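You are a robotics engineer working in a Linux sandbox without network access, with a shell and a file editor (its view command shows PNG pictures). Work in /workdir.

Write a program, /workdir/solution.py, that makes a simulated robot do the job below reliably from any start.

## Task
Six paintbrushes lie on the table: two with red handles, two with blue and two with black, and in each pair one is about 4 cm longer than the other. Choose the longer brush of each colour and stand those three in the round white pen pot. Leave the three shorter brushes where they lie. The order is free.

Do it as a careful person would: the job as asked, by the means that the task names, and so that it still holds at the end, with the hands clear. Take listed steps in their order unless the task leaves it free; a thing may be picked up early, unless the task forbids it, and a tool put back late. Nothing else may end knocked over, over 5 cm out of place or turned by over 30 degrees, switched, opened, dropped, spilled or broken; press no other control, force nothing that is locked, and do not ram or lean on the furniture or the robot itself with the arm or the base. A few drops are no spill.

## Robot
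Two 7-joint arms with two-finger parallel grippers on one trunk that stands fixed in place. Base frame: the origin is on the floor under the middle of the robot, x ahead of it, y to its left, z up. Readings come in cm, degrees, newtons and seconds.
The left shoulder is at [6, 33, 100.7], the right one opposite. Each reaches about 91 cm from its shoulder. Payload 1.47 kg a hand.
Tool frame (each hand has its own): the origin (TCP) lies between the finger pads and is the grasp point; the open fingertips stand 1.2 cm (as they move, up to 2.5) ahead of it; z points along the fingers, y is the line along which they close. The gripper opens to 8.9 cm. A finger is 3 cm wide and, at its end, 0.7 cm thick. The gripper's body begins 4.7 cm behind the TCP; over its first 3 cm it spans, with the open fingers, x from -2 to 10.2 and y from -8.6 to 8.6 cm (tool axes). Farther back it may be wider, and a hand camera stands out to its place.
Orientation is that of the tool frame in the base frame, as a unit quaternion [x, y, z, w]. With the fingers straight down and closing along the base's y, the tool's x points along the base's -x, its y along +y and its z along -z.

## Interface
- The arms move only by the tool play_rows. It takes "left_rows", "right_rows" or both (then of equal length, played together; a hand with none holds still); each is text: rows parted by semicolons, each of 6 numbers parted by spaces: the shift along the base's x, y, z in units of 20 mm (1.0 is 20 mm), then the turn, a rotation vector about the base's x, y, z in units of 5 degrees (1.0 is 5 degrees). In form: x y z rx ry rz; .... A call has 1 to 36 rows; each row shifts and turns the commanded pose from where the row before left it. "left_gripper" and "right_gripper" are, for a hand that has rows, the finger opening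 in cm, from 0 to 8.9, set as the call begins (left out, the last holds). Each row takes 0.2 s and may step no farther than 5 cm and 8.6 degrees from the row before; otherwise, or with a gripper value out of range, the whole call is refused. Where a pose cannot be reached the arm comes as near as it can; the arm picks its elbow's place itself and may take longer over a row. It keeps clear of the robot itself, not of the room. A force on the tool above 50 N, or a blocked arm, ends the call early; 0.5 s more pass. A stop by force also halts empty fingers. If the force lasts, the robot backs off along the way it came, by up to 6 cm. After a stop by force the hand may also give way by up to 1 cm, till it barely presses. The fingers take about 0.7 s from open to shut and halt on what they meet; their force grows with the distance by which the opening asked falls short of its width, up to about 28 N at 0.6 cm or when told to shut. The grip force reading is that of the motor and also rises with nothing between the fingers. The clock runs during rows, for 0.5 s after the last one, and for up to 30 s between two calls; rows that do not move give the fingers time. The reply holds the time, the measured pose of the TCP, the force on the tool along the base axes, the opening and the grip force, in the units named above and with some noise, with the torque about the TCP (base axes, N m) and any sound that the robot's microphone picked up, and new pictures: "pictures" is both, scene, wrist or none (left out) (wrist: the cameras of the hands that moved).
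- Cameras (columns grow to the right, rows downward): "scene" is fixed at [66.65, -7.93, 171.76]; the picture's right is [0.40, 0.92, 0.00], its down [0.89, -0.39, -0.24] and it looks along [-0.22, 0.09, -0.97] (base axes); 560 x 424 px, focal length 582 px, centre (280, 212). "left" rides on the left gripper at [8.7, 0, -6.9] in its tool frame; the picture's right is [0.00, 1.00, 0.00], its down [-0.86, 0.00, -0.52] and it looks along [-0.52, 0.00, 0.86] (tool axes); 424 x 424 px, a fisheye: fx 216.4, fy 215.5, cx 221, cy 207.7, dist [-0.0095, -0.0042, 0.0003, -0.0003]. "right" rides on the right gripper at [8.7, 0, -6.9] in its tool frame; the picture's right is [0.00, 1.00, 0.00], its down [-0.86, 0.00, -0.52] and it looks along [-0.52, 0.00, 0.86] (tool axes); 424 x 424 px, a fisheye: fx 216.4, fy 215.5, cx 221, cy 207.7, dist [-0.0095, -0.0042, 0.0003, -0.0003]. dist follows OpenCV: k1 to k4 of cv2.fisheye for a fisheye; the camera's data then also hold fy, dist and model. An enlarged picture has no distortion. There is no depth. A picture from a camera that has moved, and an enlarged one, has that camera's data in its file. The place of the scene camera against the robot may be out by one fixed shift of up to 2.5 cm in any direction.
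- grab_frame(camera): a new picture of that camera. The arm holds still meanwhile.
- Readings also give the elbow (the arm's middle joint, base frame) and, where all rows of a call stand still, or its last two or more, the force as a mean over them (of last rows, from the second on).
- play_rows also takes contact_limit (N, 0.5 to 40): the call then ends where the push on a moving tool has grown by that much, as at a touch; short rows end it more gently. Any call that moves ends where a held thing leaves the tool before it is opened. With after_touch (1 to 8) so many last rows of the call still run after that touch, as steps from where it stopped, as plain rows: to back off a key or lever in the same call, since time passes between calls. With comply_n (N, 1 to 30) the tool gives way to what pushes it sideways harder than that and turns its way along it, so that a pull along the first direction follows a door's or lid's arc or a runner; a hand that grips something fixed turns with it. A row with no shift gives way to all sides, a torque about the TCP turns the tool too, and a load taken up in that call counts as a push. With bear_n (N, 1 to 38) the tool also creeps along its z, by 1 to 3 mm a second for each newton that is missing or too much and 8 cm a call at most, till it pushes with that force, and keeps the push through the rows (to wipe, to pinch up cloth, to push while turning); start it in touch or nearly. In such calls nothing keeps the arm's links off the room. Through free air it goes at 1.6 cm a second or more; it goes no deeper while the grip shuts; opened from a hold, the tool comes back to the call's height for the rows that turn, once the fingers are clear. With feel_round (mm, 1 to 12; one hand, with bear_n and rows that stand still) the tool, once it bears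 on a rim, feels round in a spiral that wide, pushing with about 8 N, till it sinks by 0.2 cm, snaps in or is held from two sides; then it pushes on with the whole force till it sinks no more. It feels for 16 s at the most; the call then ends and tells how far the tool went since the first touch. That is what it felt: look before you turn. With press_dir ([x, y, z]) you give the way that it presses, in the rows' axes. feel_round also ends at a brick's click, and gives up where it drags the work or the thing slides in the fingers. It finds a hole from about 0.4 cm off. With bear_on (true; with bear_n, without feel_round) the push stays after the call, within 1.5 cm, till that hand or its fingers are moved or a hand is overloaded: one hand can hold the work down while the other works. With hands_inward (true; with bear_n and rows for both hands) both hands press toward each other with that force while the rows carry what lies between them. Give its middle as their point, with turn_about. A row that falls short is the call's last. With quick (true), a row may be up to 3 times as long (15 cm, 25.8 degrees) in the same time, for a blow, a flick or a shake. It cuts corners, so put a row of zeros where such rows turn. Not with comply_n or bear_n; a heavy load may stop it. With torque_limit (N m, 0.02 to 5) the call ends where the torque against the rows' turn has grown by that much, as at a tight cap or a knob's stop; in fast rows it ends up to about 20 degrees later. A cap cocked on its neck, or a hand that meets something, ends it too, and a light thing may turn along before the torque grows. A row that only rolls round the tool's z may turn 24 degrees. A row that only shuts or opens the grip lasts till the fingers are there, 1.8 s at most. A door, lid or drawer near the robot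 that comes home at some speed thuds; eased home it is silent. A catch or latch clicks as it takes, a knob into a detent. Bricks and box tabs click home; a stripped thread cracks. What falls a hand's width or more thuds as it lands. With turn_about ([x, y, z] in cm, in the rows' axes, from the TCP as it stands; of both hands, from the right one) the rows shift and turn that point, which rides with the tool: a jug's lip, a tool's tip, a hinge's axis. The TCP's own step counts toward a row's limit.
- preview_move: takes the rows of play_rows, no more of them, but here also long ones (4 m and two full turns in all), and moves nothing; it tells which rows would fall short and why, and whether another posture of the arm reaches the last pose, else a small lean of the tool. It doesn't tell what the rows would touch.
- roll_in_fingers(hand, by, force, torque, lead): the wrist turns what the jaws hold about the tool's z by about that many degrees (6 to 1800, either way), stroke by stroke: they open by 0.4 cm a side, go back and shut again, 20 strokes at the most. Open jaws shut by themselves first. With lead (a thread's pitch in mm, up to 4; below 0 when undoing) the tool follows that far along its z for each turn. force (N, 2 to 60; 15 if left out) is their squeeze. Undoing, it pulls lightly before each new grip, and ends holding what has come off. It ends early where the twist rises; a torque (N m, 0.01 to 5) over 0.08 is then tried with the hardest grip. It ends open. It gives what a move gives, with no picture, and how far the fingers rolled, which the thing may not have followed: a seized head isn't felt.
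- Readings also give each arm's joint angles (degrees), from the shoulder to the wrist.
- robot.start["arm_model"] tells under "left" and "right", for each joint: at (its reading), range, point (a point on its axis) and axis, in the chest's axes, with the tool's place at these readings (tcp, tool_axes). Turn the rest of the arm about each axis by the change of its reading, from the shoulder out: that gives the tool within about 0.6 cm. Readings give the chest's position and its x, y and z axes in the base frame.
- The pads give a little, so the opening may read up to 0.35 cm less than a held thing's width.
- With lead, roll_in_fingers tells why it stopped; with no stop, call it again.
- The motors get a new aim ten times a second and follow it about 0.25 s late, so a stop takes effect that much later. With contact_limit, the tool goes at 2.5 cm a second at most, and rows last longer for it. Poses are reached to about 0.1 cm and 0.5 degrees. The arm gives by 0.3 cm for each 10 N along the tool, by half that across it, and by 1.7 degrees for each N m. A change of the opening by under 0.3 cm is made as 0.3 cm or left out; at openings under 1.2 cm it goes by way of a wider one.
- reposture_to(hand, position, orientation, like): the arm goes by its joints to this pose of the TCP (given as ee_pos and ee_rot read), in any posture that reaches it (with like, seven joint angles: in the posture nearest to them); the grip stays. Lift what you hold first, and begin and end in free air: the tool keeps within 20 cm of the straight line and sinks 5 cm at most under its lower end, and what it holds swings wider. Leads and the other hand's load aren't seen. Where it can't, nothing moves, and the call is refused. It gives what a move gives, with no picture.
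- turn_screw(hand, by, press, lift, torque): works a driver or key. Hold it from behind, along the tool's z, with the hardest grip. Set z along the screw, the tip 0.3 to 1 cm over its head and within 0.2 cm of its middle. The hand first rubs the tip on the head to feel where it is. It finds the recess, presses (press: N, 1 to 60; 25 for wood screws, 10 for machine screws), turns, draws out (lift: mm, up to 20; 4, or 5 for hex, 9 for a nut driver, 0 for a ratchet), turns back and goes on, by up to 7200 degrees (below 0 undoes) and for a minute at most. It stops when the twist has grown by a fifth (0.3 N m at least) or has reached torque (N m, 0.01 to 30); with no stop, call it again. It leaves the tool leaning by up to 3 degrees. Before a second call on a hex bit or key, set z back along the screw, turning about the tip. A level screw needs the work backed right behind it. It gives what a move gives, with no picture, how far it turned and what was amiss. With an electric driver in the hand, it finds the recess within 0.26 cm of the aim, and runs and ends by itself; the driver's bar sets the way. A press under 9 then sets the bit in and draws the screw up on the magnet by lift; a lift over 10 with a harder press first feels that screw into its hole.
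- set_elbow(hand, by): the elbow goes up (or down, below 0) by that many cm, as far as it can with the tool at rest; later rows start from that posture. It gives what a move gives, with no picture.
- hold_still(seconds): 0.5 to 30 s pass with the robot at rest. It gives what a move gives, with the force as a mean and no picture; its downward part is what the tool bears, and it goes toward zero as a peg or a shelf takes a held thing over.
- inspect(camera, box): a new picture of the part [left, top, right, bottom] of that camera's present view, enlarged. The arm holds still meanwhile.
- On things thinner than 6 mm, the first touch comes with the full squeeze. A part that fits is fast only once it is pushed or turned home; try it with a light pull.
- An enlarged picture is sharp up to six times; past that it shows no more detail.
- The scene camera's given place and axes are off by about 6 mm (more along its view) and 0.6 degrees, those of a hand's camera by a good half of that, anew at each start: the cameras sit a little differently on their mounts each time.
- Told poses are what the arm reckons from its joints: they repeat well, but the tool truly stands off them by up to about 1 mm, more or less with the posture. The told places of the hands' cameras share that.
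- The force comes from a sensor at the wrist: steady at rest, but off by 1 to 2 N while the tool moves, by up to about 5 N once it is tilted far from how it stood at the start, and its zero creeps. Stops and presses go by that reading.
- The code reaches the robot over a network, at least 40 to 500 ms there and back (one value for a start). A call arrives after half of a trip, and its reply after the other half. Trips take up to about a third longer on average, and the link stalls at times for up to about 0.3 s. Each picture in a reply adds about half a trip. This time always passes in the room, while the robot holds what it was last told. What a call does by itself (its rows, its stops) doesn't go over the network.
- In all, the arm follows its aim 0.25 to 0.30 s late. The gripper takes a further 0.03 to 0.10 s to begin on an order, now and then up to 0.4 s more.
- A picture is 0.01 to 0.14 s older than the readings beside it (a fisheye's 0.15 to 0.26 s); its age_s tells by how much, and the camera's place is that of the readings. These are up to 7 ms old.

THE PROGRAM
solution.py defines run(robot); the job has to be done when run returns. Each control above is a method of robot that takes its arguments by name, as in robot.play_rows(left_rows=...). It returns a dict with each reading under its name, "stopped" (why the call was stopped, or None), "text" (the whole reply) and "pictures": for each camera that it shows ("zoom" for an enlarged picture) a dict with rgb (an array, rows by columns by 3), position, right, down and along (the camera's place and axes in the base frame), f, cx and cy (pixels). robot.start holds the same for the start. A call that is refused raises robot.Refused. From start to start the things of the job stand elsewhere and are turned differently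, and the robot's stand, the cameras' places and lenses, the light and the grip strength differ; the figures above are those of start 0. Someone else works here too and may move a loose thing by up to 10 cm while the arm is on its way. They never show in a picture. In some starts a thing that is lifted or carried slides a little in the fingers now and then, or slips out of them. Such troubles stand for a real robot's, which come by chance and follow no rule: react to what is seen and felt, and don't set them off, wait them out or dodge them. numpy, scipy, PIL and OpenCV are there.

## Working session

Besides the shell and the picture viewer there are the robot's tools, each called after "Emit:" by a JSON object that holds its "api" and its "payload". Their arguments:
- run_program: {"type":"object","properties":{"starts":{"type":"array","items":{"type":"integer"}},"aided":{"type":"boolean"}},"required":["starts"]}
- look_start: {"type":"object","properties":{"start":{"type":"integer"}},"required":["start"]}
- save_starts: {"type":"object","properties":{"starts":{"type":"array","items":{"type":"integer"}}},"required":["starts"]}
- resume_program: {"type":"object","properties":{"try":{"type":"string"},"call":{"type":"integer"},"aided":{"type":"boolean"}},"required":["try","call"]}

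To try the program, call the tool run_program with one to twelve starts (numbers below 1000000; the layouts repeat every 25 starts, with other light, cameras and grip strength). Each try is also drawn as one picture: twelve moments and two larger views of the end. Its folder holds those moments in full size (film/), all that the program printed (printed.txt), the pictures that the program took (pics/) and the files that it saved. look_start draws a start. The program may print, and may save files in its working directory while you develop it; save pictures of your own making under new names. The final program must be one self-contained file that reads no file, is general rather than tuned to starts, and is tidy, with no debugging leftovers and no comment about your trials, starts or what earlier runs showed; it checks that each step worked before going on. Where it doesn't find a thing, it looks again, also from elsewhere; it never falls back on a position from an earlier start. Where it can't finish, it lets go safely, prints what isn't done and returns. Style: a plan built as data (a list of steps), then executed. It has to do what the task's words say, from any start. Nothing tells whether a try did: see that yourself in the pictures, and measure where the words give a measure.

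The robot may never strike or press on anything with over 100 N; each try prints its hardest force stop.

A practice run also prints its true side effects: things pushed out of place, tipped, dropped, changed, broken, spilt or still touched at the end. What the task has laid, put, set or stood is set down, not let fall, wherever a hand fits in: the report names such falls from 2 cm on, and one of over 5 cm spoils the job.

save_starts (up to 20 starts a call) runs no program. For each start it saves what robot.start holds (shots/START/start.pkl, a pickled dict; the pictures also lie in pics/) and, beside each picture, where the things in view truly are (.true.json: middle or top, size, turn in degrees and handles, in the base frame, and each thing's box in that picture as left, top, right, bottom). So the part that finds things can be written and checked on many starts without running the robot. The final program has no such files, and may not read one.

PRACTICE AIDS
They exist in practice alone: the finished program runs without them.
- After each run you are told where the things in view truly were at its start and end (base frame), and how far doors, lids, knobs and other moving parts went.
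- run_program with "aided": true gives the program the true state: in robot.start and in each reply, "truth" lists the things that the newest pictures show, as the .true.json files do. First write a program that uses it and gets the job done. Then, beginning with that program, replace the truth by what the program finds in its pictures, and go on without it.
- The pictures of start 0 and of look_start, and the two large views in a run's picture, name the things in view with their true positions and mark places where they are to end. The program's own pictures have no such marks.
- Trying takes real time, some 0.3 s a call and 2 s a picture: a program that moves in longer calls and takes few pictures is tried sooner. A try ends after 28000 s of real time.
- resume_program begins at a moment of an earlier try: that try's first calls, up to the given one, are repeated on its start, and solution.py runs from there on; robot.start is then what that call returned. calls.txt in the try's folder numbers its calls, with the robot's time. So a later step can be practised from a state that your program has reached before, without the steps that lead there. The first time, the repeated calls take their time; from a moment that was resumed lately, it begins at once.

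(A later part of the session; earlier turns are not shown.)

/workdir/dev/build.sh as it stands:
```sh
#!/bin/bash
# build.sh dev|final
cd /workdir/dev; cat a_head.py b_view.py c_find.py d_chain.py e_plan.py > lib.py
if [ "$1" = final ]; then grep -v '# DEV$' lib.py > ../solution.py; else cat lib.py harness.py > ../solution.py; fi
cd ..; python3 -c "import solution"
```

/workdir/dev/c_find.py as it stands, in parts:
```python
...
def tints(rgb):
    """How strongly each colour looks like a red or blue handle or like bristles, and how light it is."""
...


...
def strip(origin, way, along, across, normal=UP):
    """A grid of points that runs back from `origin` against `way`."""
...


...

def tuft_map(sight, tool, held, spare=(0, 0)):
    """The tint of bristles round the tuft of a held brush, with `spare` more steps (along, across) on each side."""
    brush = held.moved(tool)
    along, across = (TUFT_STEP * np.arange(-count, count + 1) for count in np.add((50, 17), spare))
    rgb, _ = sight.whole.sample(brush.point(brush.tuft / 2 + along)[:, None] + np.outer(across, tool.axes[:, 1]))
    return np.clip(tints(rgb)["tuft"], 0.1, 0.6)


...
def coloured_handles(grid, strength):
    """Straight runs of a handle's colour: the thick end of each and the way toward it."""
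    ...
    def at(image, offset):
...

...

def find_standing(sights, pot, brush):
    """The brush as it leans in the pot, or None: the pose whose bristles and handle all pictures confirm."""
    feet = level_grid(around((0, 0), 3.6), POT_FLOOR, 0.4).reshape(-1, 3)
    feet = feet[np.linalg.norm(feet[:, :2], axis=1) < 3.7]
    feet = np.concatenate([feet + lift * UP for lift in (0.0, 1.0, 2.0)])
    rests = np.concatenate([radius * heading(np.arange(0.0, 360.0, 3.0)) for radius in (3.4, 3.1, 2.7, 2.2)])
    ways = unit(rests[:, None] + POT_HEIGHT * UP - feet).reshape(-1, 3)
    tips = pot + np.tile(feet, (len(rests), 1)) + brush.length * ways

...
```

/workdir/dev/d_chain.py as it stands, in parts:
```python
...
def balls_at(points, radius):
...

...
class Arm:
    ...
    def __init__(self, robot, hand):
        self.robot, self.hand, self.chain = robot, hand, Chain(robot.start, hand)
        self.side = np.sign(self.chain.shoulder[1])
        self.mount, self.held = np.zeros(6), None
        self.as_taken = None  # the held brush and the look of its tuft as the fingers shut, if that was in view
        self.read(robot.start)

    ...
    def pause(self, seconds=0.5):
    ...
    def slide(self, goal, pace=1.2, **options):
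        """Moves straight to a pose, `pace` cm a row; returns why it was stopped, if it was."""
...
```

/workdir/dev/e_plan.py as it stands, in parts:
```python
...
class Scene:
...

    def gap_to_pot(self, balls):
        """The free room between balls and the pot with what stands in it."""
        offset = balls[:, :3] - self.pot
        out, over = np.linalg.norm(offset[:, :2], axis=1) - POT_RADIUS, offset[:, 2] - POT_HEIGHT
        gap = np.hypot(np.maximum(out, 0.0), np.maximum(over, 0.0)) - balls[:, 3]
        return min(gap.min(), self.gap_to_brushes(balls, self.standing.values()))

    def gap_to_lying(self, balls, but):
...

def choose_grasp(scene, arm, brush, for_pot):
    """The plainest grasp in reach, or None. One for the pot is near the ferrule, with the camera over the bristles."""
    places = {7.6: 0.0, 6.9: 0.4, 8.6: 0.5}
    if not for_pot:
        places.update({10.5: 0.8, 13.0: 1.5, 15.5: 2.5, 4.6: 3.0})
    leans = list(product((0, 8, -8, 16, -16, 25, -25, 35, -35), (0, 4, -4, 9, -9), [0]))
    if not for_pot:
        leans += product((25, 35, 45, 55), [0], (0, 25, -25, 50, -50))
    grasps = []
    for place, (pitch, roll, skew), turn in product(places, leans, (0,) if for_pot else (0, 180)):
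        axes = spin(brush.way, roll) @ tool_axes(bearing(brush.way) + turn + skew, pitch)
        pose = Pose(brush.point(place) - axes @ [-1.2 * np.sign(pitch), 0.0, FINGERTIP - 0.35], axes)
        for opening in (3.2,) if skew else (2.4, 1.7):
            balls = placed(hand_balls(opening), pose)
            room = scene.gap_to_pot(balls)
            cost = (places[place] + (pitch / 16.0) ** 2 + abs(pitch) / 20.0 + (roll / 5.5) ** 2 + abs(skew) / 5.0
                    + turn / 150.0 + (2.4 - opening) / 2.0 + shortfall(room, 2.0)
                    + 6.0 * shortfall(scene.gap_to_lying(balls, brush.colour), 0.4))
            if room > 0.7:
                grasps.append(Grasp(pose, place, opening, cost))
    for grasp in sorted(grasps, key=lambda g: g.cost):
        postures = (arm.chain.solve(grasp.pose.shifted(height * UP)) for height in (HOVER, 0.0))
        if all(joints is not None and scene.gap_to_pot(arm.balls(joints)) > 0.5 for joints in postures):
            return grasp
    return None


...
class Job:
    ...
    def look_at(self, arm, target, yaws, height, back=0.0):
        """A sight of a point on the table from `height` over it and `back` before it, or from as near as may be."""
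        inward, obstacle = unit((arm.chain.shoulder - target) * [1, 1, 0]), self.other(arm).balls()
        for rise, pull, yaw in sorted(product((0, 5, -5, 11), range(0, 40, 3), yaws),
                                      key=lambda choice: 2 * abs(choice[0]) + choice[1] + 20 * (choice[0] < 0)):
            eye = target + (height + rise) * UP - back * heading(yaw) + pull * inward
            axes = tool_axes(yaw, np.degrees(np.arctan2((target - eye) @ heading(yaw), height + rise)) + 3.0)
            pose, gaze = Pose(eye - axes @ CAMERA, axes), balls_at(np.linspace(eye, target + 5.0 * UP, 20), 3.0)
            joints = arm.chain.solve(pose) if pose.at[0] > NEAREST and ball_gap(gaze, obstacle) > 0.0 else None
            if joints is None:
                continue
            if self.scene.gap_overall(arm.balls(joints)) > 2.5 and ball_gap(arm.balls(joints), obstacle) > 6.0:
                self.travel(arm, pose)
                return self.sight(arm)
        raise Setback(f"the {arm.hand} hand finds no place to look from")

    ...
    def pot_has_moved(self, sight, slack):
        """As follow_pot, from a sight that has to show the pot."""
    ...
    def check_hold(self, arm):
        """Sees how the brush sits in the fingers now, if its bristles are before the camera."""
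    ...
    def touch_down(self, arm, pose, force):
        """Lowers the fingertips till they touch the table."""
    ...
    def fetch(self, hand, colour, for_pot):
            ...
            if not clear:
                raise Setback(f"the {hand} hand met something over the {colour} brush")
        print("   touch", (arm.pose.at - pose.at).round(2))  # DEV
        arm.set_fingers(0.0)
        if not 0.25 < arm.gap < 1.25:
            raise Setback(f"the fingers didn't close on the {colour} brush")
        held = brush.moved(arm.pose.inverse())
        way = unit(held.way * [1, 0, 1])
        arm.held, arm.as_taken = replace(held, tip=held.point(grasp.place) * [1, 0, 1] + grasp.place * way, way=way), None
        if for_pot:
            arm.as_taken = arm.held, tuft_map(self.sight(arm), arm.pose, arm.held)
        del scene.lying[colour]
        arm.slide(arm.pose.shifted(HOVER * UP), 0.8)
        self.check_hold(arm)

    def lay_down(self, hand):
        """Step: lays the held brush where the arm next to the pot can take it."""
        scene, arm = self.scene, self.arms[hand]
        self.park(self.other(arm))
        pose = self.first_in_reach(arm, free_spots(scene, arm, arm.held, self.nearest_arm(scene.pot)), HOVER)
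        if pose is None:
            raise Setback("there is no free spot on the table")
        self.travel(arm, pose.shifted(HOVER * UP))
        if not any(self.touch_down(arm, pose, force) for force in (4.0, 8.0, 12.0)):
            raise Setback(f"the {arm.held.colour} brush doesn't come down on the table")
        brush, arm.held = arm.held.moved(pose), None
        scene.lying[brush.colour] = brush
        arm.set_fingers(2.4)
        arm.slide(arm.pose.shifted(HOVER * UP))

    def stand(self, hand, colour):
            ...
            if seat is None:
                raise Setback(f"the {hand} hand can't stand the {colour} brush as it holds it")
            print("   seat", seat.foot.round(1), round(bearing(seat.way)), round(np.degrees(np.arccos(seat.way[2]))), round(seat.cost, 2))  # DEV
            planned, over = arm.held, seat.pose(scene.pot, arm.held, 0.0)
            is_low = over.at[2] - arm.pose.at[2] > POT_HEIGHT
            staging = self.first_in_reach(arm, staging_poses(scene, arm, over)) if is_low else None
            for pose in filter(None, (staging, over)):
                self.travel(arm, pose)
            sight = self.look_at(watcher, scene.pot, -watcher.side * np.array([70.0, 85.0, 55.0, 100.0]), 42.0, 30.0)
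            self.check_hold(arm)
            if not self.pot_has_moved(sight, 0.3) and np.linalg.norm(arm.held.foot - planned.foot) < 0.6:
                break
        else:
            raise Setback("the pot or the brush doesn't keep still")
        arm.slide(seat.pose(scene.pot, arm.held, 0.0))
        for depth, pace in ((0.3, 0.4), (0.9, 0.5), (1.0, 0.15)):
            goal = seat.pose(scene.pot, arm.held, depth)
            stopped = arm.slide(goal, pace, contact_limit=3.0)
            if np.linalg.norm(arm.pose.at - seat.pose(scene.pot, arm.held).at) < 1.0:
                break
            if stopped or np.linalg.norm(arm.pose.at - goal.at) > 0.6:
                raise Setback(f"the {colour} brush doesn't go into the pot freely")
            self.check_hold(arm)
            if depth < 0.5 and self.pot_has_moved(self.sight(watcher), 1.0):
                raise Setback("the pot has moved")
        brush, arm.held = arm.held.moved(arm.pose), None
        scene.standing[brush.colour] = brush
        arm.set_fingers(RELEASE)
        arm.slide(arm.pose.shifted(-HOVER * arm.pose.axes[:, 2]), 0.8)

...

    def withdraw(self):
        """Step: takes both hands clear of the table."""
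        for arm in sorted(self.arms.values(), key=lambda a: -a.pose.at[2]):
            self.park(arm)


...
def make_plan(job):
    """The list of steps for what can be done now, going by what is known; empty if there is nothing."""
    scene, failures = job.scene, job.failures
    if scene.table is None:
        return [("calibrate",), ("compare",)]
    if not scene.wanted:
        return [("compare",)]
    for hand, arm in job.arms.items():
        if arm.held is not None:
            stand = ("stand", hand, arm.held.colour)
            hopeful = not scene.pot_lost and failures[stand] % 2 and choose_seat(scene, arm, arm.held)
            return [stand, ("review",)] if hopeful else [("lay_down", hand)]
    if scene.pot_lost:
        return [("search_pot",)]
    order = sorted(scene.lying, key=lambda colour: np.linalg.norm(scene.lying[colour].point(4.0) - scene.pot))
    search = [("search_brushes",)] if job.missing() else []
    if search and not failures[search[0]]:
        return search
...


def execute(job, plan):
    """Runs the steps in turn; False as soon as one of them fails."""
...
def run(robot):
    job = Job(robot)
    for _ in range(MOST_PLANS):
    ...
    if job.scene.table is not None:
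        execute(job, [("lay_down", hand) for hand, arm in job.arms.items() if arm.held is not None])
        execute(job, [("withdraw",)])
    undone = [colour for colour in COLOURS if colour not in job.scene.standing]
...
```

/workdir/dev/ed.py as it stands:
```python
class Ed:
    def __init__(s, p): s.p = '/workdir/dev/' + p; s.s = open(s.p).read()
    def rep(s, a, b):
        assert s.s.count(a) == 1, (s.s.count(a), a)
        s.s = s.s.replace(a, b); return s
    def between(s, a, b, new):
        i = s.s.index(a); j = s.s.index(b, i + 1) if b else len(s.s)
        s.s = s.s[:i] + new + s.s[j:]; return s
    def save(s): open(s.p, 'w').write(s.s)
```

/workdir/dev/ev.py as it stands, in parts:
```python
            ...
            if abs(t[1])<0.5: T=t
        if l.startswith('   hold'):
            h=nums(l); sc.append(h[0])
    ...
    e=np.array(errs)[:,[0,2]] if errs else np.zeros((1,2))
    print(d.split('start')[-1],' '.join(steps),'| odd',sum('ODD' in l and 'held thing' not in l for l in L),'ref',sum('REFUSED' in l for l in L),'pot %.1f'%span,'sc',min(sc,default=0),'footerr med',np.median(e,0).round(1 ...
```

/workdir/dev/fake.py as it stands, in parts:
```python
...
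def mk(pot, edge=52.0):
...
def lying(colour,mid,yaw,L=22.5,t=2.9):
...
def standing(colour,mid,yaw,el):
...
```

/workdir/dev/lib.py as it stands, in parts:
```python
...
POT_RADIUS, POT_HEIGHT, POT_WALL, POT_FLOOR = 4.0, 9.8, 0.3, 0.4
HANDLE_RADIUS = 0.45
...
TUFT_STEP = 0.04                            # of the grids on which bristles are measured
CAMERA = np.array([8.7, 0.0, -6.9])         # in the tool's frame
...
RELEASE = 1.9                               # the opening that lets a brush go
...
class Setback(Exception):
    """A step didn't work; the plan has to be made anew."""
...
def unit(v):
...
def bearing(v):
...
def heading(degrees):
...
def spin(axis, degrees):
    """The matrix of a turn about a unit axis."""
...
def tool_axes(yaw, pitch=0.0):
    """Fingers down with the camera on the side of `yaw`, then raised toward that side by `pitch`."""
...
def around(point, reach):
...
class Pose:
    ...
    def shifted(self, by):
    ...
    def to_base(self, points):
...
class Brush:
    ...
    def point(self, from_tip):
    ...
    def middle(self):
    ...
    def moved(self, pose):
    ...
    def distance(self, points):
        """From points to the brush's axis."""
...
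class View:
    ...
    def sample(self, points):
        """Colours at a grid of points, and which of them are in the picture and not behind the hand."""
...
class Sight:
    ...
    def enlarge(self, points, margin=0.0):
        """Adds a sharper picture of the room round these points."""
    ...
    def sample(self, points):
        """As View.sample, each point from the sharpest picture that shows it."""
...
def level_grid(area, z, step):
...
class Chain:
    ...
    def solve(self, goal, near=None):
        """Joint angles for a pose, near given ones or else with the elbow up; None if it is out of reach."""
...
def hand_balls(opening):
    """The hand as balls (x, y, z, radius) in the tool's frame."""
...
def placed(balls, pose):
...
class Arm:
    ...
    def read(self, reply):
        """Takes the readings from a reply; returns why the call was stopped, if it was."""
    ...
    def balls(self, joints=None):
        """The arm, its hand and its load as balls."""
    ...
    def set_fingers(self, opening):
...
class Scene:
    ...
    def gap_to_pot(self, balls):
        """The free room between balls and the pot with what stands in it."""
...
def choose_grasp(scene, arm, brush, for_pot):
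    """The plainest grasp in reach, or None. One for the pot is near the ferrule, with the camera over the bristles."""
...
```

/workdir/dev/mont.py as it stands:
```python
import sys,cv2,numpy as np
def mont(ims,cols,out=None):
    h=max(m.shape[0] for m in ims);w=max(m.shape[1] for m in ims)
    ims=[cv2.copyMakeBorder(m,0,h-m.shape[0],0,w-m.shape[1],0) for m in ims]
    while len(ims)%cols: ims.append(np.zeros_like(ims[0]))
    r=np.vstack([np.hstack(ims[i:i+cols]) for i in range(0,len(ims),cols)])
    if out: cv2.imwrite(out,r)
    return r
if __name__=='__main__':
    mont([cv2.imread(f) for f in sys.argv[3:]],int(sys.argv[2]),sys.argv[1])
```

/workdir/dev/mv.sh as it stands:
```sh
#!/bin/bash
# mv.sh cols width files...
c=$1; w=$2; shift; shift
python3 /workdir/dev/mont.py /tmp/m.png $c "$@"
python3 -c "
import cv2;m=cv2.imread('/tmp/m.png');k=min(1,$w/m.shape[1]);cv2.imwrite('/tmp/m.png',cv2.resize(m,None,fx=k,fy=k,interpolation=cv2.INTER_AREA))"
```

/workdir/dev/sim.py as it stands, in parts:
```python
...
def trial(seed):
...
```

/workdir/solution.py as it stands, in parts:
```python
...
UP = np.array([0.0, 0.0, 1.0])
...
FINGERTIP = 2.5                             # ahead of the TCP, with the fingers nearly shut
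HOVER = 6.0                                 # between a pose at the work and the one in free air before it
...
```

```bash
cd /workdir/dev; for s in 14 19 23; do python3 sim.py $s | tail -9; echo; done; python3 sim.py 25 | tail -22
```

```text
fetch right red True
stand right red
   seat [-2.6  1.2  0.6] 17 25 1.93
setback: the red brush has slipped out of the fingers
back_off
search_brushes
withdraw
not done: the longer red brush doesn't stand in the pot
(9.367779189999998, array([ 62.9, -15.6,  76. ]), {'red': ([70.1, -11.6], 163)})

fetch right blue True
stand right blue
   seat [-2.6  1.1  0.6] 19 25 3.99
review
   stands blue [ 76.3 -27.1  85.7] 19 56 [-3.2 -1.1  0.4]
   stands black [ 76.5 -27.8  85.7] 4 56 [-3.4 -0.2  0.4]
withdraw
not done: the longer red brush doesn't stand in the pot
(9.691121703, array([ 73.6, -28.1,  76. ]), {'red': ([77.3, -24.9], -53)})

fetch right black True
stand right black
   seat [-2.1  1.9  0.6] 1 25 2.4
setback: the black brush has slipped out of the fingers
back_off
search_brushes
withdraw
not done: the longer black brush doesn't stand in the pot
(6.471219262, array([ 68.2, -32.3,  76. ]), {'black': ([77.5, -32.4], 40)})

back_off
fetch right black True
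stand right black
   seat [-2.5 -1.4  0.6] -11 25 1.53
setback: the black brush has slipped out of the fingers
back_off
search_brushes
fetch right black True
stand right black
   seat [-2.5 -1.4  0.6] -11 25 1.53
review
setback: the right hand finds no place to look from
back_off
fetch right blue True
stand right blue
   seat [-2.6  1.1  0.6] 19 25 1.53
review
setback: the right hand finds no place to look from
back_off
withdraw
done: the three longer brushes stand in the pot
(12.486647611, array([ 56. , -29.7,  76. ]), {})
```

```bash
cd /workdir/dev; cat > /tmp/t2.py <<'EOF'
import sys; sys.path.insert(0,'/workdir/dev')
from fake import *
def cg(scene,arm,brush,places,leans,need=0.7):
    out=[]
    for place,(pitch,roll,skew),turn in product(places,leans,(0,180)):
        axes = spin(brush.way, roll) @ tool_axes(bearing(brush.way) + turn + skew, pitch)
        pose = Pose(brush.point(place) - axes @ [-1.2 * np.sign(pitch), 0.0, FINGERTIP - 0.35], axes)
        op=3.2 if skew else 1.7
        b=placed(hand_balls(op),pose)
        if scene.gap_to_pot(b)>need and (b[:,2]-b[:,3]).min()>75.5:
            postures = (arm.chain.solve(pose.shifted(height * UP)) for height in (HOVER, 0.0))
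            if all(j is not None and scene.gap_to_pot(arm.balls(j)) > 0.5 for j in postures): out.append((place,pitch,roll,skew,turn))
    return len(out),out[:1],out[-1:]
g=np.random.default_rng(2); n=bad=0
while n<60:
    job=mk((g.uniform(56,75),g.uniform(-36,-7))); sc=job.scene
    for a in job.arms.values(): a.gap=1.9
    ahead=bearing(sc.pot-job.arms['right'].chain.shoulder)
    for c,t in list(zip(('blue','black'),(0,g.choice([-15,15]))))[:g.integers(3)]:
        w=heading(ahead+t)*.56+.83*UP; sc.standing[c]=Brush(c,sc.pot-3.4*heading(ahead+t)+.4*UP+22.5*w,w,22.5,2.9)
    b=lying('red',sc.pot[:2]+g.uniform(-8,8,2)+[2,0],g.uniform(0,360))
    if b.distance(sc.pot)<4.5 or b.middle[0]<52: continue
    n+=1
    if not any(choose_grasp(sc,a,b,False) for a in job.arms.values()):
        bad+=1
        r=[cg(sc,a,b,(7.6,10.5,13,15.5,4.6,18,3.6,20,21.5),list(product((0,12,-12,25,-25,40,-40,55,65),(0,9,-9),(0,)))+list(product((0,25,-25,40,55,65),[0],(25,-25,50,-50)))) for a in job.arms.values()]
        print(sc.pot[:2].round(),len(sc.standing),(b.middle-sc.pot)[:2].round(),round(bearing(b.way)),b.distance(sc.pot).round(1),r)
print(n,bad)
EOF
time python3 /tmp/t2.py
```

```text
[ 67. -35.] 2 [ 4. -6.] 178 5.5 [(0, [], []), (23, [(13, 65, 0, 50, 180)], [(21.5, 65, 0, 50, 180)])]
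60 1
real	0m21.526s
user	0m18.845s
sys	0m0.298s
```

```bash
cd /workdir/dev; cat > /tmp/t3.py <<'EOF'
import sys; sys.path.insert(0,'/workdir/dev')
import sim, lib
from lib import *
exec(open('/tmp/t2.py').read().split('g=np.random')[0].split('from fake import *')[1])
J=[]; old=lib.make_plan
def mp(job): J.append(job); return old(job)
lib.make_plan=mp
for s in (14,19,23):
    sim.trial(s); job=J[-1]; sc=job.scene
    for c,b in sc.lying.items():
        print(s,c,b.distance(sc.pot).round(1),[(round(bearing(x.way))) for x in sc.standing.values()],[choose_grasp(sc,a,b,False) is not None for a in job.arms.values()],
          [cg(sc,a,b,(7.6,10.5,13,15.5,4.6,18,3.6,20,21.5),list(product((0,12,-12,25,-25,40,-40,55,65),(0,9,-9),(0,)))+list(product((0,25,-25,40,55,65),[0],(25,-25,50,-50)))) for a in job.arms.values()])
EOF
python3 /tmp/t3.py
```

```text
14 red 6.0 [17, 2] [False, False] [(10, [(10.5, 65, 0, -50, 180)], [(21.5, 65, 0, -25, 180)]), (6, [(10.5, 65, 0, -50, 180)], [(21.5, 65, 0, -25, 180)])]
19 red 4.9 [19, 4] [False, False] [(62, [(15.5, 55, -9, 0, 0)], [(21.5, 65, 0, 50, 0)]), (124, [(15.5, 55, -9, 0, 0)], [(21.5, 65, 0, 50, 0)])]
23 black 6.1 [-14, 1] [False, False] [(0, [], []), (5, [(21.5, 55, 9, 0, 0)], [(21.5, 65, 0, 50, 0)])]
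```

```bash
cd /workdir; ls runs/011_start3 | head; grep -l "def measure_slide" -r . /tmp/*.py 2>/dev/null | head -3; python3 dev/ev.py 012 | sed 's/ .*| odd/ odd/; s/slip.*//'
```

```text
calls.txt
film
film.png
log.txt
pics
printed.txt
solution.py
./runs/011_start3/solution.py
./runs/010_start5/solution.py
./runs/011_start8/solution.py
11 odd 0 ref 2 pot 0.5 sc 0.83 footerr med [-0.2 -0.8] max [2.5 7.8] 
12 odd 0 ref 0 pot 0.3 sc 0.94 footerr med [-0.4 -1. ] max [ 8.2 10.6] 
25 odd 0 ref 0 pot 0.3 sc 0.89 footerr med [-0.1 -1.3] max [0.2 2.2] 
26 odd 0 ref 0 pot 0.2 sc 0.87 footerr med [ 0.2 -0.6] max [0.7 1.6] 
27 odd 0 ref 0 pot 0.3 sc 0.95 footerr med [ 0.  -0.9] max [0.2 1.1] 
29 odd 1 ref 0 pot 0.4 sc 0.89 footerr med [-0.1 -0.4] max [0.5 1.2] 
30 odd 0 ref 0 pot 0.3 sc 0.84 footerr med [-0.1 -1.2] max [0.4 1.9] 
31 odd 0 ref 0 pot 0.9 sc 0.86 footerr med [-0.2 -1.5] max [0.4 4.4] 
33 odd 0 ref 0 pot 1.1 sc 0.84 footerr med [ 0.1 -1.1] max [1.1 5.2] 
34 odd 1 ref 0 pot 2.1 sc 0.95 footerr med [ 0.  -2.3] max [ 4.7 10.8] 
36 odd 0 ref 0 pot 0.3 sc 0.97 footerr med [-0.1 -0.3] max [0.2 0.8] 
37 odd 0 ref 0 pot 0.2 sc 0.96 footerr med [-0.5 -1.2] max [18.5 10. ] 
```

```bash
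cd /workdir; grep -A14 "def measure_slide" runs/011_start3/solution.py; grep -A14 "def check_hold" runs/011_start3/solution.py; grep -n "repost l" runs/012_start33/log.txt | sed -n 8,12p | cut -c1-100; grep -n -E "grab_frame" runs/012_start33/calls.txt | wc -l; ls runs/012_start33/pics/*left.png | tr '\n' ' ' | sed 's/runs.012_start33.pics.//g'
```

```text
def measure_slide(sight, brush, normal):
    """How far a brush is off along its own axis, going by where its bristles meet the ferrule; None if not seen."""
    step, count = 0.04, 35
    along = brush.tuft + np.arange(-5.5, 4.5, step)
    rgb, _ = sight.sample(strip(brush.tip, brush.way, along, np.arange(-0.4, 0.41, step), normal))
    tuft = ndimage.uniform_filter1d(np.clip(tints(rgb)["tuft"], 0.0, 0.4) / 0.4, 7, axis=1)
    edge = np.max([np.correlate(line, np.repeat([1.0, -1.0], count) / count) for line in tuft.T], axis=0)
    return brush.tuft - along[np.argmax(edge) + count] if edge.max() > 0.4 else None


def coloured_handles(grid, strength):
    """Straight runs of a handle's colour: the thick end of each and the way toward it."""
    points, weights = grid[strength > 0.11], strength[strength > 0.11]
    for _ in range(8):
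        if len(points) < 120:
    def check_hold(self, arm):
        """Sees how the brush sits in the fingers now, if its bristles are before the camera."""
        if arm.held.way[0] < 0.0:
            return
        brush = arm.held.moved(arm.pose)
        slid = measure_slide(self.sight(arm), brush, np.cross(brush.way, arm.pose.axes[:, 1]))
        if slid is None:
            arm.pause()
            raise Setback(f"the {brush.colour} brush has shifted in the fingers")
        print("   hold slid", round(slid, 2), "gap", arm.gap, arm.held.middle.round(2))  # DEV
        arm.held = replace(arm.held, tip=arm.held.tip + slid * arm.held.way)

    def touch_down(self, arm, pose, force):
        """Lowers the fingertips till they touch the table."""
        if not arm.slide(pose.shifted(0.7 * UP), 0.4, contact_limit=force):
47:      . 80.7 repost l [57.26, -11.95, 84.72] 0.92 [0.3, 0.1, 0.2] [44, 51, -4, 62, 3, 68, 130]  
54:      . 95.2 repost l [58.72, 24.86, 106.16] 2.39 [0.7, 0.4, 0.3] [9, 7, -7, 95, 16, 75, 24]  
55:      . 98.1 repost l [37.98, 41.95, 114.15] 2.39 [1.3, 0.0, 0.0] [-28, -37, -7, 129, 30, 82, -82
81:      . 130.5 repost l [62.85, 9.75, 107.36] 2.39 [1.6, 1.0, 0.1] [2, 10, 11, 98, 37, 55, -74]  
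89:      . 136.0 repost l [62.87, 9.83, 107.31] 2.39 [1.1, 1.0, 0.0] [2, 10, 11, 98, 37, 55, -74]  
86
000_left.png 006_left.png 015_left.png 024_left.png 031_left.png 100_left.png 112_left.png 116_left.png 172_left.png 179_left.png 187_left.png 195_left.png 205_left.png 213_left.png 220_left.png 228_left.png 260_left.png 287_left.png 295_left.png 302_left.png 309_left.png 320_left.png 327_left.png 333_left.png 369_left.png 397_left.png 403_left.png 432_left.png 441_left.png 445_left.png 479_left.png 505_left.png 512_left.png 
```

```bash
cd /workdir/dev; cat > /tmp/e2.py <<'EOF'
from ed import Ed
c = Ed('c_find.py')
c.between('def tuft_map(', 'def coloured_handles(', '''def measure_slide(sight, brush, normal):
    """How far a brush is off along its own axis, going by where its bristles meet the ferrule; None if not seen."""
    along, count = brush.tuft + np.arange(-5.5, 4.5, TUFT_STEP), 35
    rgb, _ = sight.sample(strip(brush.tip, brush.way, along, np.arange(-0.4, 0.41, TUFT_STEP), normal))
    tuft = ndimage.uniform_filter1d(np.clip(tints(rgb)["tuft"], 0.0, 0.4) / 0.4, 7, axis=1)
    edge = np.max([np.correlate(line, np.repeat([1.0, -1.0], count) / count) for line in tuft.T], axis=0)
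    return brush.tuft - along[np.argmax(edge) + count] if edge.max() > 0.4 else None


''')
c.between('def find_standing(', None, '''def confirmed(sights, brush, tips, ways):
    """How well pictures show the bristles, and how well the handle, of a brush in each of many poses."""
    def evidence(sight, kind, from_tip):
        points = tips[:, None] - from_tip[:, None] * ways[:, None]
        aside = 0.75 * unit(np.cross(ways[:, None], points - sight.whole.eye.at))
        (rgb, seen), *sides = (sight.sample(points + k * aside) for k in (0, -1, 1))
        middle, sides = tints(rgb), [tints(colours) for colours, _ in sides]
        if kind == "black":
            values = (np.mean([side["light"] for side in sides], axis=0) - middle["light"]) / 0.3
            values = np.minimum(values, 2.0 - np.ptp(np.log(rgb + 0.3), axis=-1) / 0.08)
        else:
            values = (middle[kind] - np.maximum(np.min([side[kind] for side in sides], axis=0), 0.0)) / 0.25
        return np.where(seen, np.clip(values, -0.3, 1.0), 0.2).mean(axis=1)

    return (np.min([evidence(s, "tuft", brush.tuft * np.linspace(0.15, 0.95, 7)) for s in sights], axis=0),
            np.mean([evidence(s, brush.colour, np.linspace(6.5, brush.length - 0.5, 24)) for s in sights], axis=0))


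def measure_swivel(sight, tool, held):
    """The held brush as a sight of its side shows it, or None. The hand's own camera can't tell how far off it is."""
    root, pinch = held.point(held.tuft), held.point(held.tip[0] / held.way[0])
    far, deep = np.array(list(product(np.arange(-3.0, 3.01, 0.05), np.arange(-1.2, 0.51, 0.1)))).T
    roots = root + np.outer(far, unit(root - CAMERA))
    ways = unit(roots - pinch - np.outer(deep, [0, 0, 1]))
    tips = roots + held.tuft * ways
    tuft, handle = confirmed([sight], held, tool.to_base(tips), ways @ tool.axes.T)
    score = tuft + 2.0 * handle - 0.03 * np.abs(far) - 0.3 * np.abs(deep)
    best = score > score.max() - 0.04
    print("   swivel", held.colour, round(tuft[best].mean(), 2), round(handle[best].mean(), 2), round(far[best].mean(), 2), round(deep[best].mean(), 2))  # DEV
    if score.max() < 0.8:
        return None
    return replace(held, tip=tips[best].mean(axis=0), way=unit(ways[best].mean(axis=0)))


def find_standing(sights, pot, brush):
    """The brush as it leans in the pot, or None: the pose whose bristles and handle all pictures confirm."""
    feet = level_grid(around((0, 0), 3.6), POT_FLOOR, 0.4).reshape(-1, 3)
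    feet = feet[np.linalg.norm(feet[:, :2], axis=1) < 3.7]
    feet = np.concatenate([feet + lift * UP for lift in (0.0, 1.0, 2.0)])
    rests = np.concatenate([radius * heading(np.arange(0.0, 360.0, 3.0)) for radius in (3.4, 3.1, 2.7, 2.2)])
    ways = unit(rests[:, None] + POT_HEIGHT * UP - feet).reshape(-1, 3)
    tips = pot + np.tile(feet, (len(rests), 1)) + brush.length * ways
    for sight in sights:
        tufts = np.array_split(tips - 0.6 * brush.tuft * ways, len(tips) // 30000 + 1)
        strength = np.concatenate([tints(sight.sample(part[:, None])[0])["tuft"][:, 0] for part in tufts])
        tips, ways = tips[strength > 0.15], ways[strength > 0.15]
        if not len(tips):
            return None
    tuft, handle = confirmed(sights, brush, tips[:30000], ways[:30000])
    best = np.argmax(tuft + handle)
    print("   standing?", brush.colour, len(tips), round(tuft[best], 2), round(handle[best], 2))  # DEV
    return replace(brush, tip=tips[best], way=ways[best]) if tuft[best] > 0.45 and handle[best] > 0.35 else None
''')
c.save()
Ed('d_chain.py').rep("        self.as_taken = None  # the held brush and the look of its tuft as the fingers shut, if that was in view\n", "").save()
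e = Ed('e_plan.py')
e.between('    def check_hold(', '    def touch_down(', '''    def check_hold(self, arm, from_aside=None):
        """Sees how the brush sits in the fingers now: with the hand's own camera, and in a sight from aside."""
        brush = arm.held.moved(arm.pose)
        slid = measure_slide(self.sight(arm), brush, np.cross(brush.way, arm.pose.axes[:, 1]))
        if slid is None:
            arm.pause()
            raise Setback(f"the {brush.colour} brush has shifted too far in the fingers")
        arm.held = replace(arm.held, tip=arm.held.point(-slid))
        if from_aside is not None:
            from_aside.enlarge([brush.tip, brush.foot], 3.0)
            arm.held = measure_swivel(from_aside, arm.pose, arm.held) or arm.held
        print("   hold", round(slid, 2), arm.held.middle.round(2).tolist(), arm.held.way.round(3).tolist(), "aside" if from_aside else "")  # DEV

''')
e.between("        arm.held, arm.as_taken = replace(", "    def lay_down(", '''        arm.held = replace(held, tip=held.point(grasp.place) * [1, 0, 1] + grasp.place * way, way=way)
        del scene.lying[colour]
        arm.slide(arm.pose.shifted(HOVER * UP), 0.8)
        if for_pot:
            self.check_hold(arm)

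''')
e.between("            sight = self.look_at(watcher, scene.pot,", "        brush, arm.held = arm.held.moved(arm.pose), None", '''            yaws = -watcher.side * np.array([70.0, 85.0, 55.0, 100.0])
            sight = self.look_at(watcher, scene.pot + 17.0 * UP, yaws, 29.0, 30.0)
            self.check_hold(arm, sight)
            if not self.pot_has_moved(sight, 0.3) and np.linalg.norm(arm.held.foot - planned.foot) < 1.5:
                break
        else:
            raise Setback("the pot or the brush doesn't keep still")
        arm.slide(seat.pose(scene.pot, arm.held, 0.0))
        for depth, pace in ((0.3, 0.4), (0.9, 0.5), (1.0, 0.15)):
            goal = seat.pose(scene.pot, arm.held, depth)
            stopped = arm.slide(goal, pace, contact_limit=3.0)
            if np.linalg.norm(arm.pose.at - seat.pose(scene.pot, arm.held).at) < 1.0:
                break
            if stopped or np.linalg.norm(arm.pose.at - goal.at) > 0.6:
                raise Setback(f"the {colour} brush doesn't go into the pot freely")
            sight = self.sight(watcher) if depth < 0.5 else None
            self.check_hold(arm, sight)
            if sight and self.pot_has_moved(sight, 1.0):
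                raise Setback("the pot has moved")
''')
e.rep("places.update({10.5: 0.8, 13.0: 1.5, 15.5: 2.5, 4.6: 3.0})", "places.update({10.5: 0.8, 13.0: 1.5, 15.5: 2.5, 4.6: 3.0, 18.0: 6.0, 20.5: 12.0})")
e.rep("product((25, 35, 45, 55), [0]", "product((25, 35, 45, 55, 65), [0]")
e.rep('''        for opening in (3.2,) if skew else (2.4, 1.7):
''', '''        if skew and not turns_freely(scene, brush, place, skew):
            continue
        for opening in (3.2,) if skew else (2.4, 1.7):
''')
e.rep('''def choose_grasp(''', '''def turns_freely(scene, brush, place, skew):
    """Whether a lying brush has the room to turn into line with fingers that shut on it askew."""
    pivot = brush.point(place)
    swept = np.concatenate([pivot + (brush.points(12) - pivot) @ spin(UP, part * skew).T for part in (0.5, 1.0)])
    balls = balls_at(swept, 0.0)
    return min(scene.gap_to_pot(balls), scene.gap_to_lying(balls, brush.colour)) > 0.0


def choose_grasp(''')
e.rep('''product((0, 5, -5, 11), range(0, 40, 3), yaws),
                                      key=lambda choice: 2 * abs(choice[0]) + choice[1] + 20 * (choice[0] < 0)):''',
'''product((0, 5, -5, 11), range(-12, 40, 3), yaws),
                                      key=lambda c: 2 * abs(c[0]) + abs(c[1]) + 20 * (min(c[:2]) < 0)):''')
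e.rep('"""A sight of a point on the table from `height`', '"""A sight of a point from `height`')
e.rep('''    order = sorted(scene.lying, key=lambda colour: np.linalg.norm(scene.lying[colour].point(4.0) - scene.pot))
''', '''    order = sorted(scene.lying, key=lambda colour: (not scene.lies_on_top(colour),
                                                    np.linalg.norm(scene.lying[colour].point(4.0) - scene.pot)))
''')
e.rep('''    def gap_to_pot(self''', '''    def lies_on_top(self, colour):
        """Whether a brush is the last that came to lie on the table, and touches another."""
        shaft = balls_at(self.lying[colour].points(60), HANDLE_RADIUS)
        return colour == list(self.lying)[-1] and self.gap_to_lying(shaft, colour) < 0.0

    def gap_to_pot(self''')
e.save()
EOF
PYTHONPATH=. python3 /tmp/e2.py && ./build.sh dev; grep -n "gaze" e_plan.py
```

```text
277:            pose, gaze = Pose(eye - axes @ CAMERA, axes), balls_at(np.linspace(eye, target + 5.0 * UP, 20), 3.0)
278:            joints = arm.chain.solve(pose) if pose.at[0] > NEAREST and ball_gap(gaze, obstacle) > 0.0 else None
```

```bash
cd /workdir/dev; cat > /tmp/e3.py <<'EOF'
from ed import Ed
e = Ed('e_plan.py')
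e.rep("""            pose, gaze = Pose(eye - axes @ CAMERA, axes), balls_at(np.linspace(eye, target + 5.0 * UP, 20), 3.0)
""","""            pose = Pose(eye - axes @ CAMERA, axes)
            gaze = balls_at(np.linspace(eye, [*target[:2], self.scene.table.z + 5.0], 20), 3.0)
""").save()
s=open('ev.py').read().replace("if l.startswith('   hold'):","if l.startswith('   hold') and 'aside' in l:").replace("'sc',min(sc,default=0)","'slid',np.round(np.abs(sc).max(),1) if sc else 0"); open('ev.py','w').write(s)
EOF
PYTHONPATH=. python3 /tmp/e3.py && ./build.sh dev; python3 sim.py 14 | tail -3;  python3 sim.py 25 | tail -3
```

```text
withdraw
done: the three longer brushes stand in the pot
(13.764063323, array([ 62.9, -15.6,  76. ]), {})
withdraw
done: the three longer brushes stand in the pot
(11.087020333, array([ 56. , -29.7,  76. ]), {})
```

Emit:
{"api": "run_program", "payload": {"starts": [27,36,31,33], "aided": true}}

```text
start 27: the program ran to its end; ended at 318 s after 274 calls; force stops 0; side effects: none; picture: runs/017_start27/film.png
truly, at the start (base frame, cm): art brush middle [76.2, 20.3, 76.5], turned -85.0 degrees; pen pot middle [58.9, -13.8, 80.9], turned 24.0 degrees; art brush middle [67.0, 9.3, 76.5], turned -95.0 degrees; art brush middle [60.4, 4.5, 76.5], turned 86.0 degrees
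truly, at the end (base frame, cm): art brush middle [61.3, -12.0, 85.8], turned 28.0 degrees; pen pot middle [58.9, -13.8, 80.9], turned 24.0 degrees; art brush middle [61.6, -12.6, 85.7], turned 22.0 degrees; art brush middle [61.8, -13.4, 85.7], turned 17.0 degrees; blue paintbrush middle [58.0, 36.8, 76.3], turned 0.0 degrees
truly, parts that move: spray button slides from 0 (shut) to 5 (open) mm: -0 at the start, -0 to -0 on the way, -0 at the end
done: the three longer brushes stand in the pot | cpu 21

start 36: the program ran to its end; ended at 352 s after 369 calls; force stops 0; side effects: none; picture: runs/017_start36/film.png
truly, at the start (base frame, cm): art brush middle [47.8, 14.9, 76.5], turned 90.0 degrees; pen pot middle [58.4, -13.2, 80.9], turned -149.0 degrees; art brush middle [73.0, 13.7, 76.5], turned -140.0 degrees; art brush middle [54.0, 10.0, 76.5], turned -90.0 degrees; blue paintbrush middle [53.0, 31.8, 76.3], turned 0.0 degrees
truly, at the end (base frame, cm): art brush middle [60.5, -11.1, 85.8], turned 35.0 degrees; pen pot middle [58.4, -13.2, 80.9], turned -149.0 degrees; art brush middle [61.0, -11.7, 85.7], turned 29.0 degrees; art brush middle [61.2, -12.5, 85.7], turned 24.0 degrees; blue paintbrush middle [53.0, 31.8, 76.3], turned 0.0 degrees; red paintbrush middle [60.0, 31.8, 76.4], turned 0.0 degrees
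truly, parts that move: spray button slides from 0 (shut) to 5 (open) mm: -0 at the start, -0 to -0 on the way, -0 at the end
setback: the black brush has moved | setback: the blue brush has slipped out of the fingers | done: the three longer brushes stand in the pot | cpu 34

start 31: the program ran to its end; ended at 331 s after 280 calls; force stops 0; side effects: none; picture: runs/017_start31/film.png
truly, at the start (base frame, cm): art brush middle [70.2, 12.0, 76.5], turned 99.0 degrees; pen pot middle [65.7, -30.1, 80.9], turned 56.0 degrees; art brush middle [66.0, 15.0, 76.5], turned -90.0 degrees; art brush middle [57.3, 14.5, 76.5], turned -79.0 degrees; blue paintbrush middle [58.0, 36.8, 76.3], turned 0.0 degrees; red paintbrush middle [65.0, 36.8, 76.4], turned 0.0 degrees
truly, at the end (base frame, cm): art brush middle [68.6, -29.5, 85.8], turned 1.0 degrees; pen pot middle [65.7, -30.1, 80.9], turned 57.0 degrees; art brush middle [68.7, -30.3, 85.7], turned -3.0 degrees; art brush middle [68.5, -31.1, 85.8], turned -9.0 degrees; blue paintbrush middle [58.0, 36.8, 76.3], turned 0.0 degrees
truly, parts that move: spray button slides from 0 (shut) to 5 (open) mm: -0 at the start, -0 to -0 on the way, -0 at the end
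done: the three longer brushes stand in the pot | cpu 19

start 33: the program ran to its end; ended at 389 s after 410 calls; force stops 0; side effects: none; picture: runs/017_start33/film.png
truly, at the start (base frame, cm): art brush middle [74.8, 12.9, 76.5], turned -91.0 degrees; pen pot middle [74.0, -20.8, 80.9], turned -115.0 degrees; art brush middle [67.9, 15.8, 76.5], turned 88.0 degrees; art brush middle [60.4, 3.2, 76.5], turned 105.0 degrees
truly, at the end (base frame, cm): art brush middle [76.9, -20.6, 85.6], turned 6.0 degrees; pen pot middle [74.0, -20.8, 80.9], turned -115.0 degrees; art brush middle [76.8, -19.8, 85.8], turned 10.0 degrees; art brush middle [76.9, -21.4, 85.8], turned 1.0 degrees; blue paintbrush middle [58.0, 36.8, 76.3], turned 0.0 degrees
truly, parts that move: spray button slides from 0 (shut) to 5 (open) mm: -0 at the start, -0 to -0 on the way, -0 at the end
setback: the red brush has moved | setback: the red brush isn't where it was | done: the three longer brushes stand in the pot | cpu 37
```

```bash
cd /workdir; python3 dev/ev.py 017; grep -h "swivel" runs/017_*/log.txt | sed 's/   swivel //' | tr '\n' ';'; echo; grep -E "inhand|aside" runs/017_start33/log.txt | grep -B1 aside | grep -v '^--' | cut -c1-120; python3 - <<'EOF'
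import glob,json,numpy as np
out=[]
for f in sorted(glob.glob('/workdir/runs/017_start33/pics/*left.json')):
    j=json.load(open(f))
    if j['position'][2]>119 and j['down'][1]>0.7: out.append(f[-13:-10])
print(out)
EOF
```

```text
27 fetr star fetr star fetl layl fetr star | odd 0 ref 1 pot 0.2 slid 0.5 footerr med [-0.2  0.5] max [0.3 0.6] 
31 fetr star fetr star fetl layl fetr star | odd 0 ref 0 pot 0.3 slid 0.3 footerr med [-0.2  0.6] max [0.3 0.7] 
33 fetl fetl sea fetl layl fetr star fetr star fetl layl fetr star | odd 0 ref 0 pot 0.4 slid 0.1 footerr med [-0.1  0.4] max [0.5 0.6] 
36 fetr fetr star fetr star sea fetr star fetr star | odd 0 ref 0 pot 0.5 slid 0.2 footerr med [-0.1  0.3] max [0.3 0.4] slip [65, 3, 87]
blue 0.85 0.79 -0.95 -0.02;blue 0.87 0.8 -0.05 -0.03;blue 0.98 0.81 -0.18 -0.1;black 0.85 0.89 0.1 0.2;black 0.91 0.91 -0.5 -0.4;red 1.0 0.79 -0.45 0.0;red 1.0 0.8 -0.13 -0.1;blue 0.8 0.78 -0.0 0.16;blue 0.82 0.78 -0.01 0.0;black 0.81 0.8 -0.01 0.15;black 0.81 0.84 -0.05 -0.04;red 0.91 0.8 -0.23 0.0;red 0.89 0.73 -0.05 -0.03;red 0.98 0.79 -0.13 0.0;red 1.0 0.77 -0.0 0.0;black 0.84 0.94 0.25 0.3;black 0.99 0.82 -0.3 -0.23;blue 0.98 0.79 -0.18 -0.02;blue 1.0 0.79 0.05 0.05;black 0.87 0.94 -0.25 -0.1;black 0.65 0.91 0.15 0.1;blue 0.88 0.75 -0.34 -0.18;blue 1.0 0.76 -0.15 -0.1;red 0.82 0.78 -0.18 -0.1;red 0.88 0.76 -0.1 -0.05;
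    T [80.1, -19.6, 97.8] 10.0 58 [88.0, 107.6] inhand [-3.4, 0.0, 2.1] [1.0, 0.0, 0.0]
   hold 0.14 [-3.56, 0.0, 2.1] [1.0, 0.0, -0.02] aside
    T [79.1, -19.9, 94.3] 10.0 57 [84.6, 103.9] inhand [-3.3, 0.1, 2.1] [1.0, -0.0, -0.0]
   hold -0.02 [-3.58, 0.0, 2.1] [1.0, 0.0, -0.02] aside
    T [79.2, -21.3, 98.9] 10.0 65 [88.5, 109.3] inhand [-3.5, 0.0, 2.1] [1.0, -0.0, -0.0]
   hold 0.06 [-4.1, 0.0, 2.4] [1.0, 0.0, -0.018] aside
    T [78.3, -21.6, 95.8] 10.0 64 [85.4, 106.1] inhand [-3.5, 0.0, 2.1] [1.0, 0.0, 0.0]
   hold 0.06 [-3.92, 0.0, 2.19] [1.0, 0.0, -0.026] aside
    T [77.7, -17.3, 98.4] 24.0 65 [88.0, 108.8] inhand [-3.5, 0.0, 2.1] [1.0, 0.01, 0.0]
   hold 0.1 [-3.65, 0.0, 2.1] [1.0, 0.0, -0.029] aside
    T [76.9, -17.4, 94.9] 24.0 63 [84.6, 105.1] inhand [-3.5, 0.0, 2.0] [1.0, 0.01, 0.01]
   hold 0.02 [-3.65, 0.0, 2.15] [1.0, 0.0, -0.03] aside
['240', '247', '284', '310', '316', '392', '418', '424']
```

```bash
cd /workdir/runs/017_start33/pics; ls | grep -E "^24[0-9].*png" | tr '\n' ' '; /workdir/dev/mv.sh 3 1200 240_left.png 242_zoom.png 424_left.png
```

```text
240_left.png 241_right.png 242_zoom.png 243_zoom.png 247_left.png 248_right.png 249_zoom.png 
```

View /tmp/m.png

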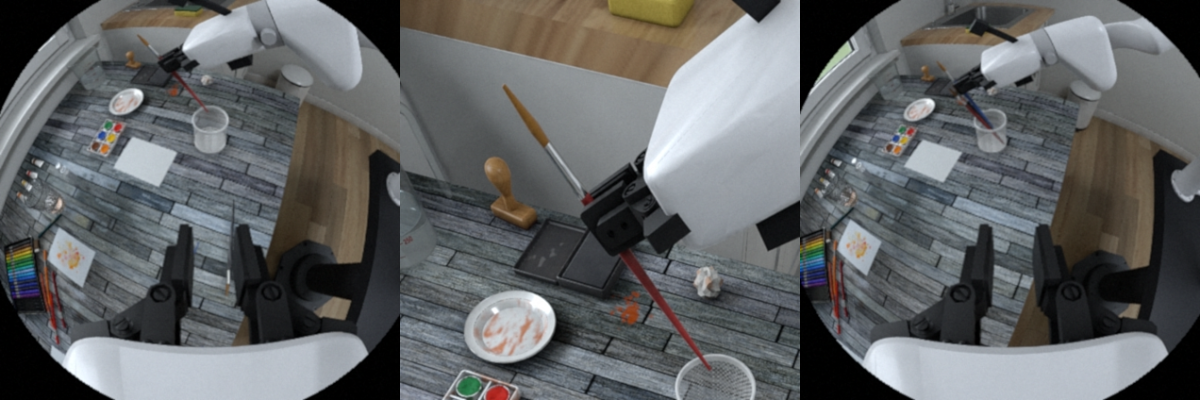

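```bash
cd /workdir/dev; cat > /tmp/e4.py <<'EOF'
from ed import Ed
c = Ed('c_find.py')
c.rep('''"""The held brush as a sight of its side shows it, or None. The hand's own camera can't tell how far off it is."""''',
      '''"""The held brush, corrected if a sight of its side shows that it has swivelled in the fingers."""''')
c.rep('''    if score.max() < 0.8:
        return None
    return replace(held, tip=tips[best].mean(axis=0), way=unit(ways[best].mean(axis=0)))
''', '''    seen = replace(held, tip=tips[best].mean(axis=0), way=unit(ways[best].mean(axis=0)))
    return seen if score.max() > 1.2 and np.linalg.norm(seen.foot - held.foot) > 0.8 else held
''').save()
e = Ed('e_plan.py')
e.rep("measure_swivel(from_aside, arm.pose, arm.held) or arm.held", "measure_swivel(from_aside, arm.pose, arm.held)")
e.rep('''    def withdraw(self):''', '''    def let_go(self, hand):
        """Step, as a last resort: lowers the held brush till it touches something, and opens the fingers."""
        arm = self.arms[hand]
        arm.slide(arm.pose.shifted((self.scene.table.z - arm.pose.at[2]) * UP), 0.5, contact_limit=3.0)
        arm.held = None
        arm.set_fingers(RELEASE)
        arm.slide(arm.pose.shifted(-HOVER * arm.pose.axes[:, 2]), 0.8)

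    def withdraw(self):''')
e.rep('''        execute(job, [("lay_down", hand) for hand, arm in job.arms.items() if arm.held is not None])
''', '''        for release in ("lay_down", "let_go"):
            execute(job, [(release, hand) for hand, arm in job.arms.items() if arm.held is not None])
''')
e.save()
EOF
PYTHONPATH=. python3 /tmp/e4.py && ./build.sh dev
```

```text
(no output)
```

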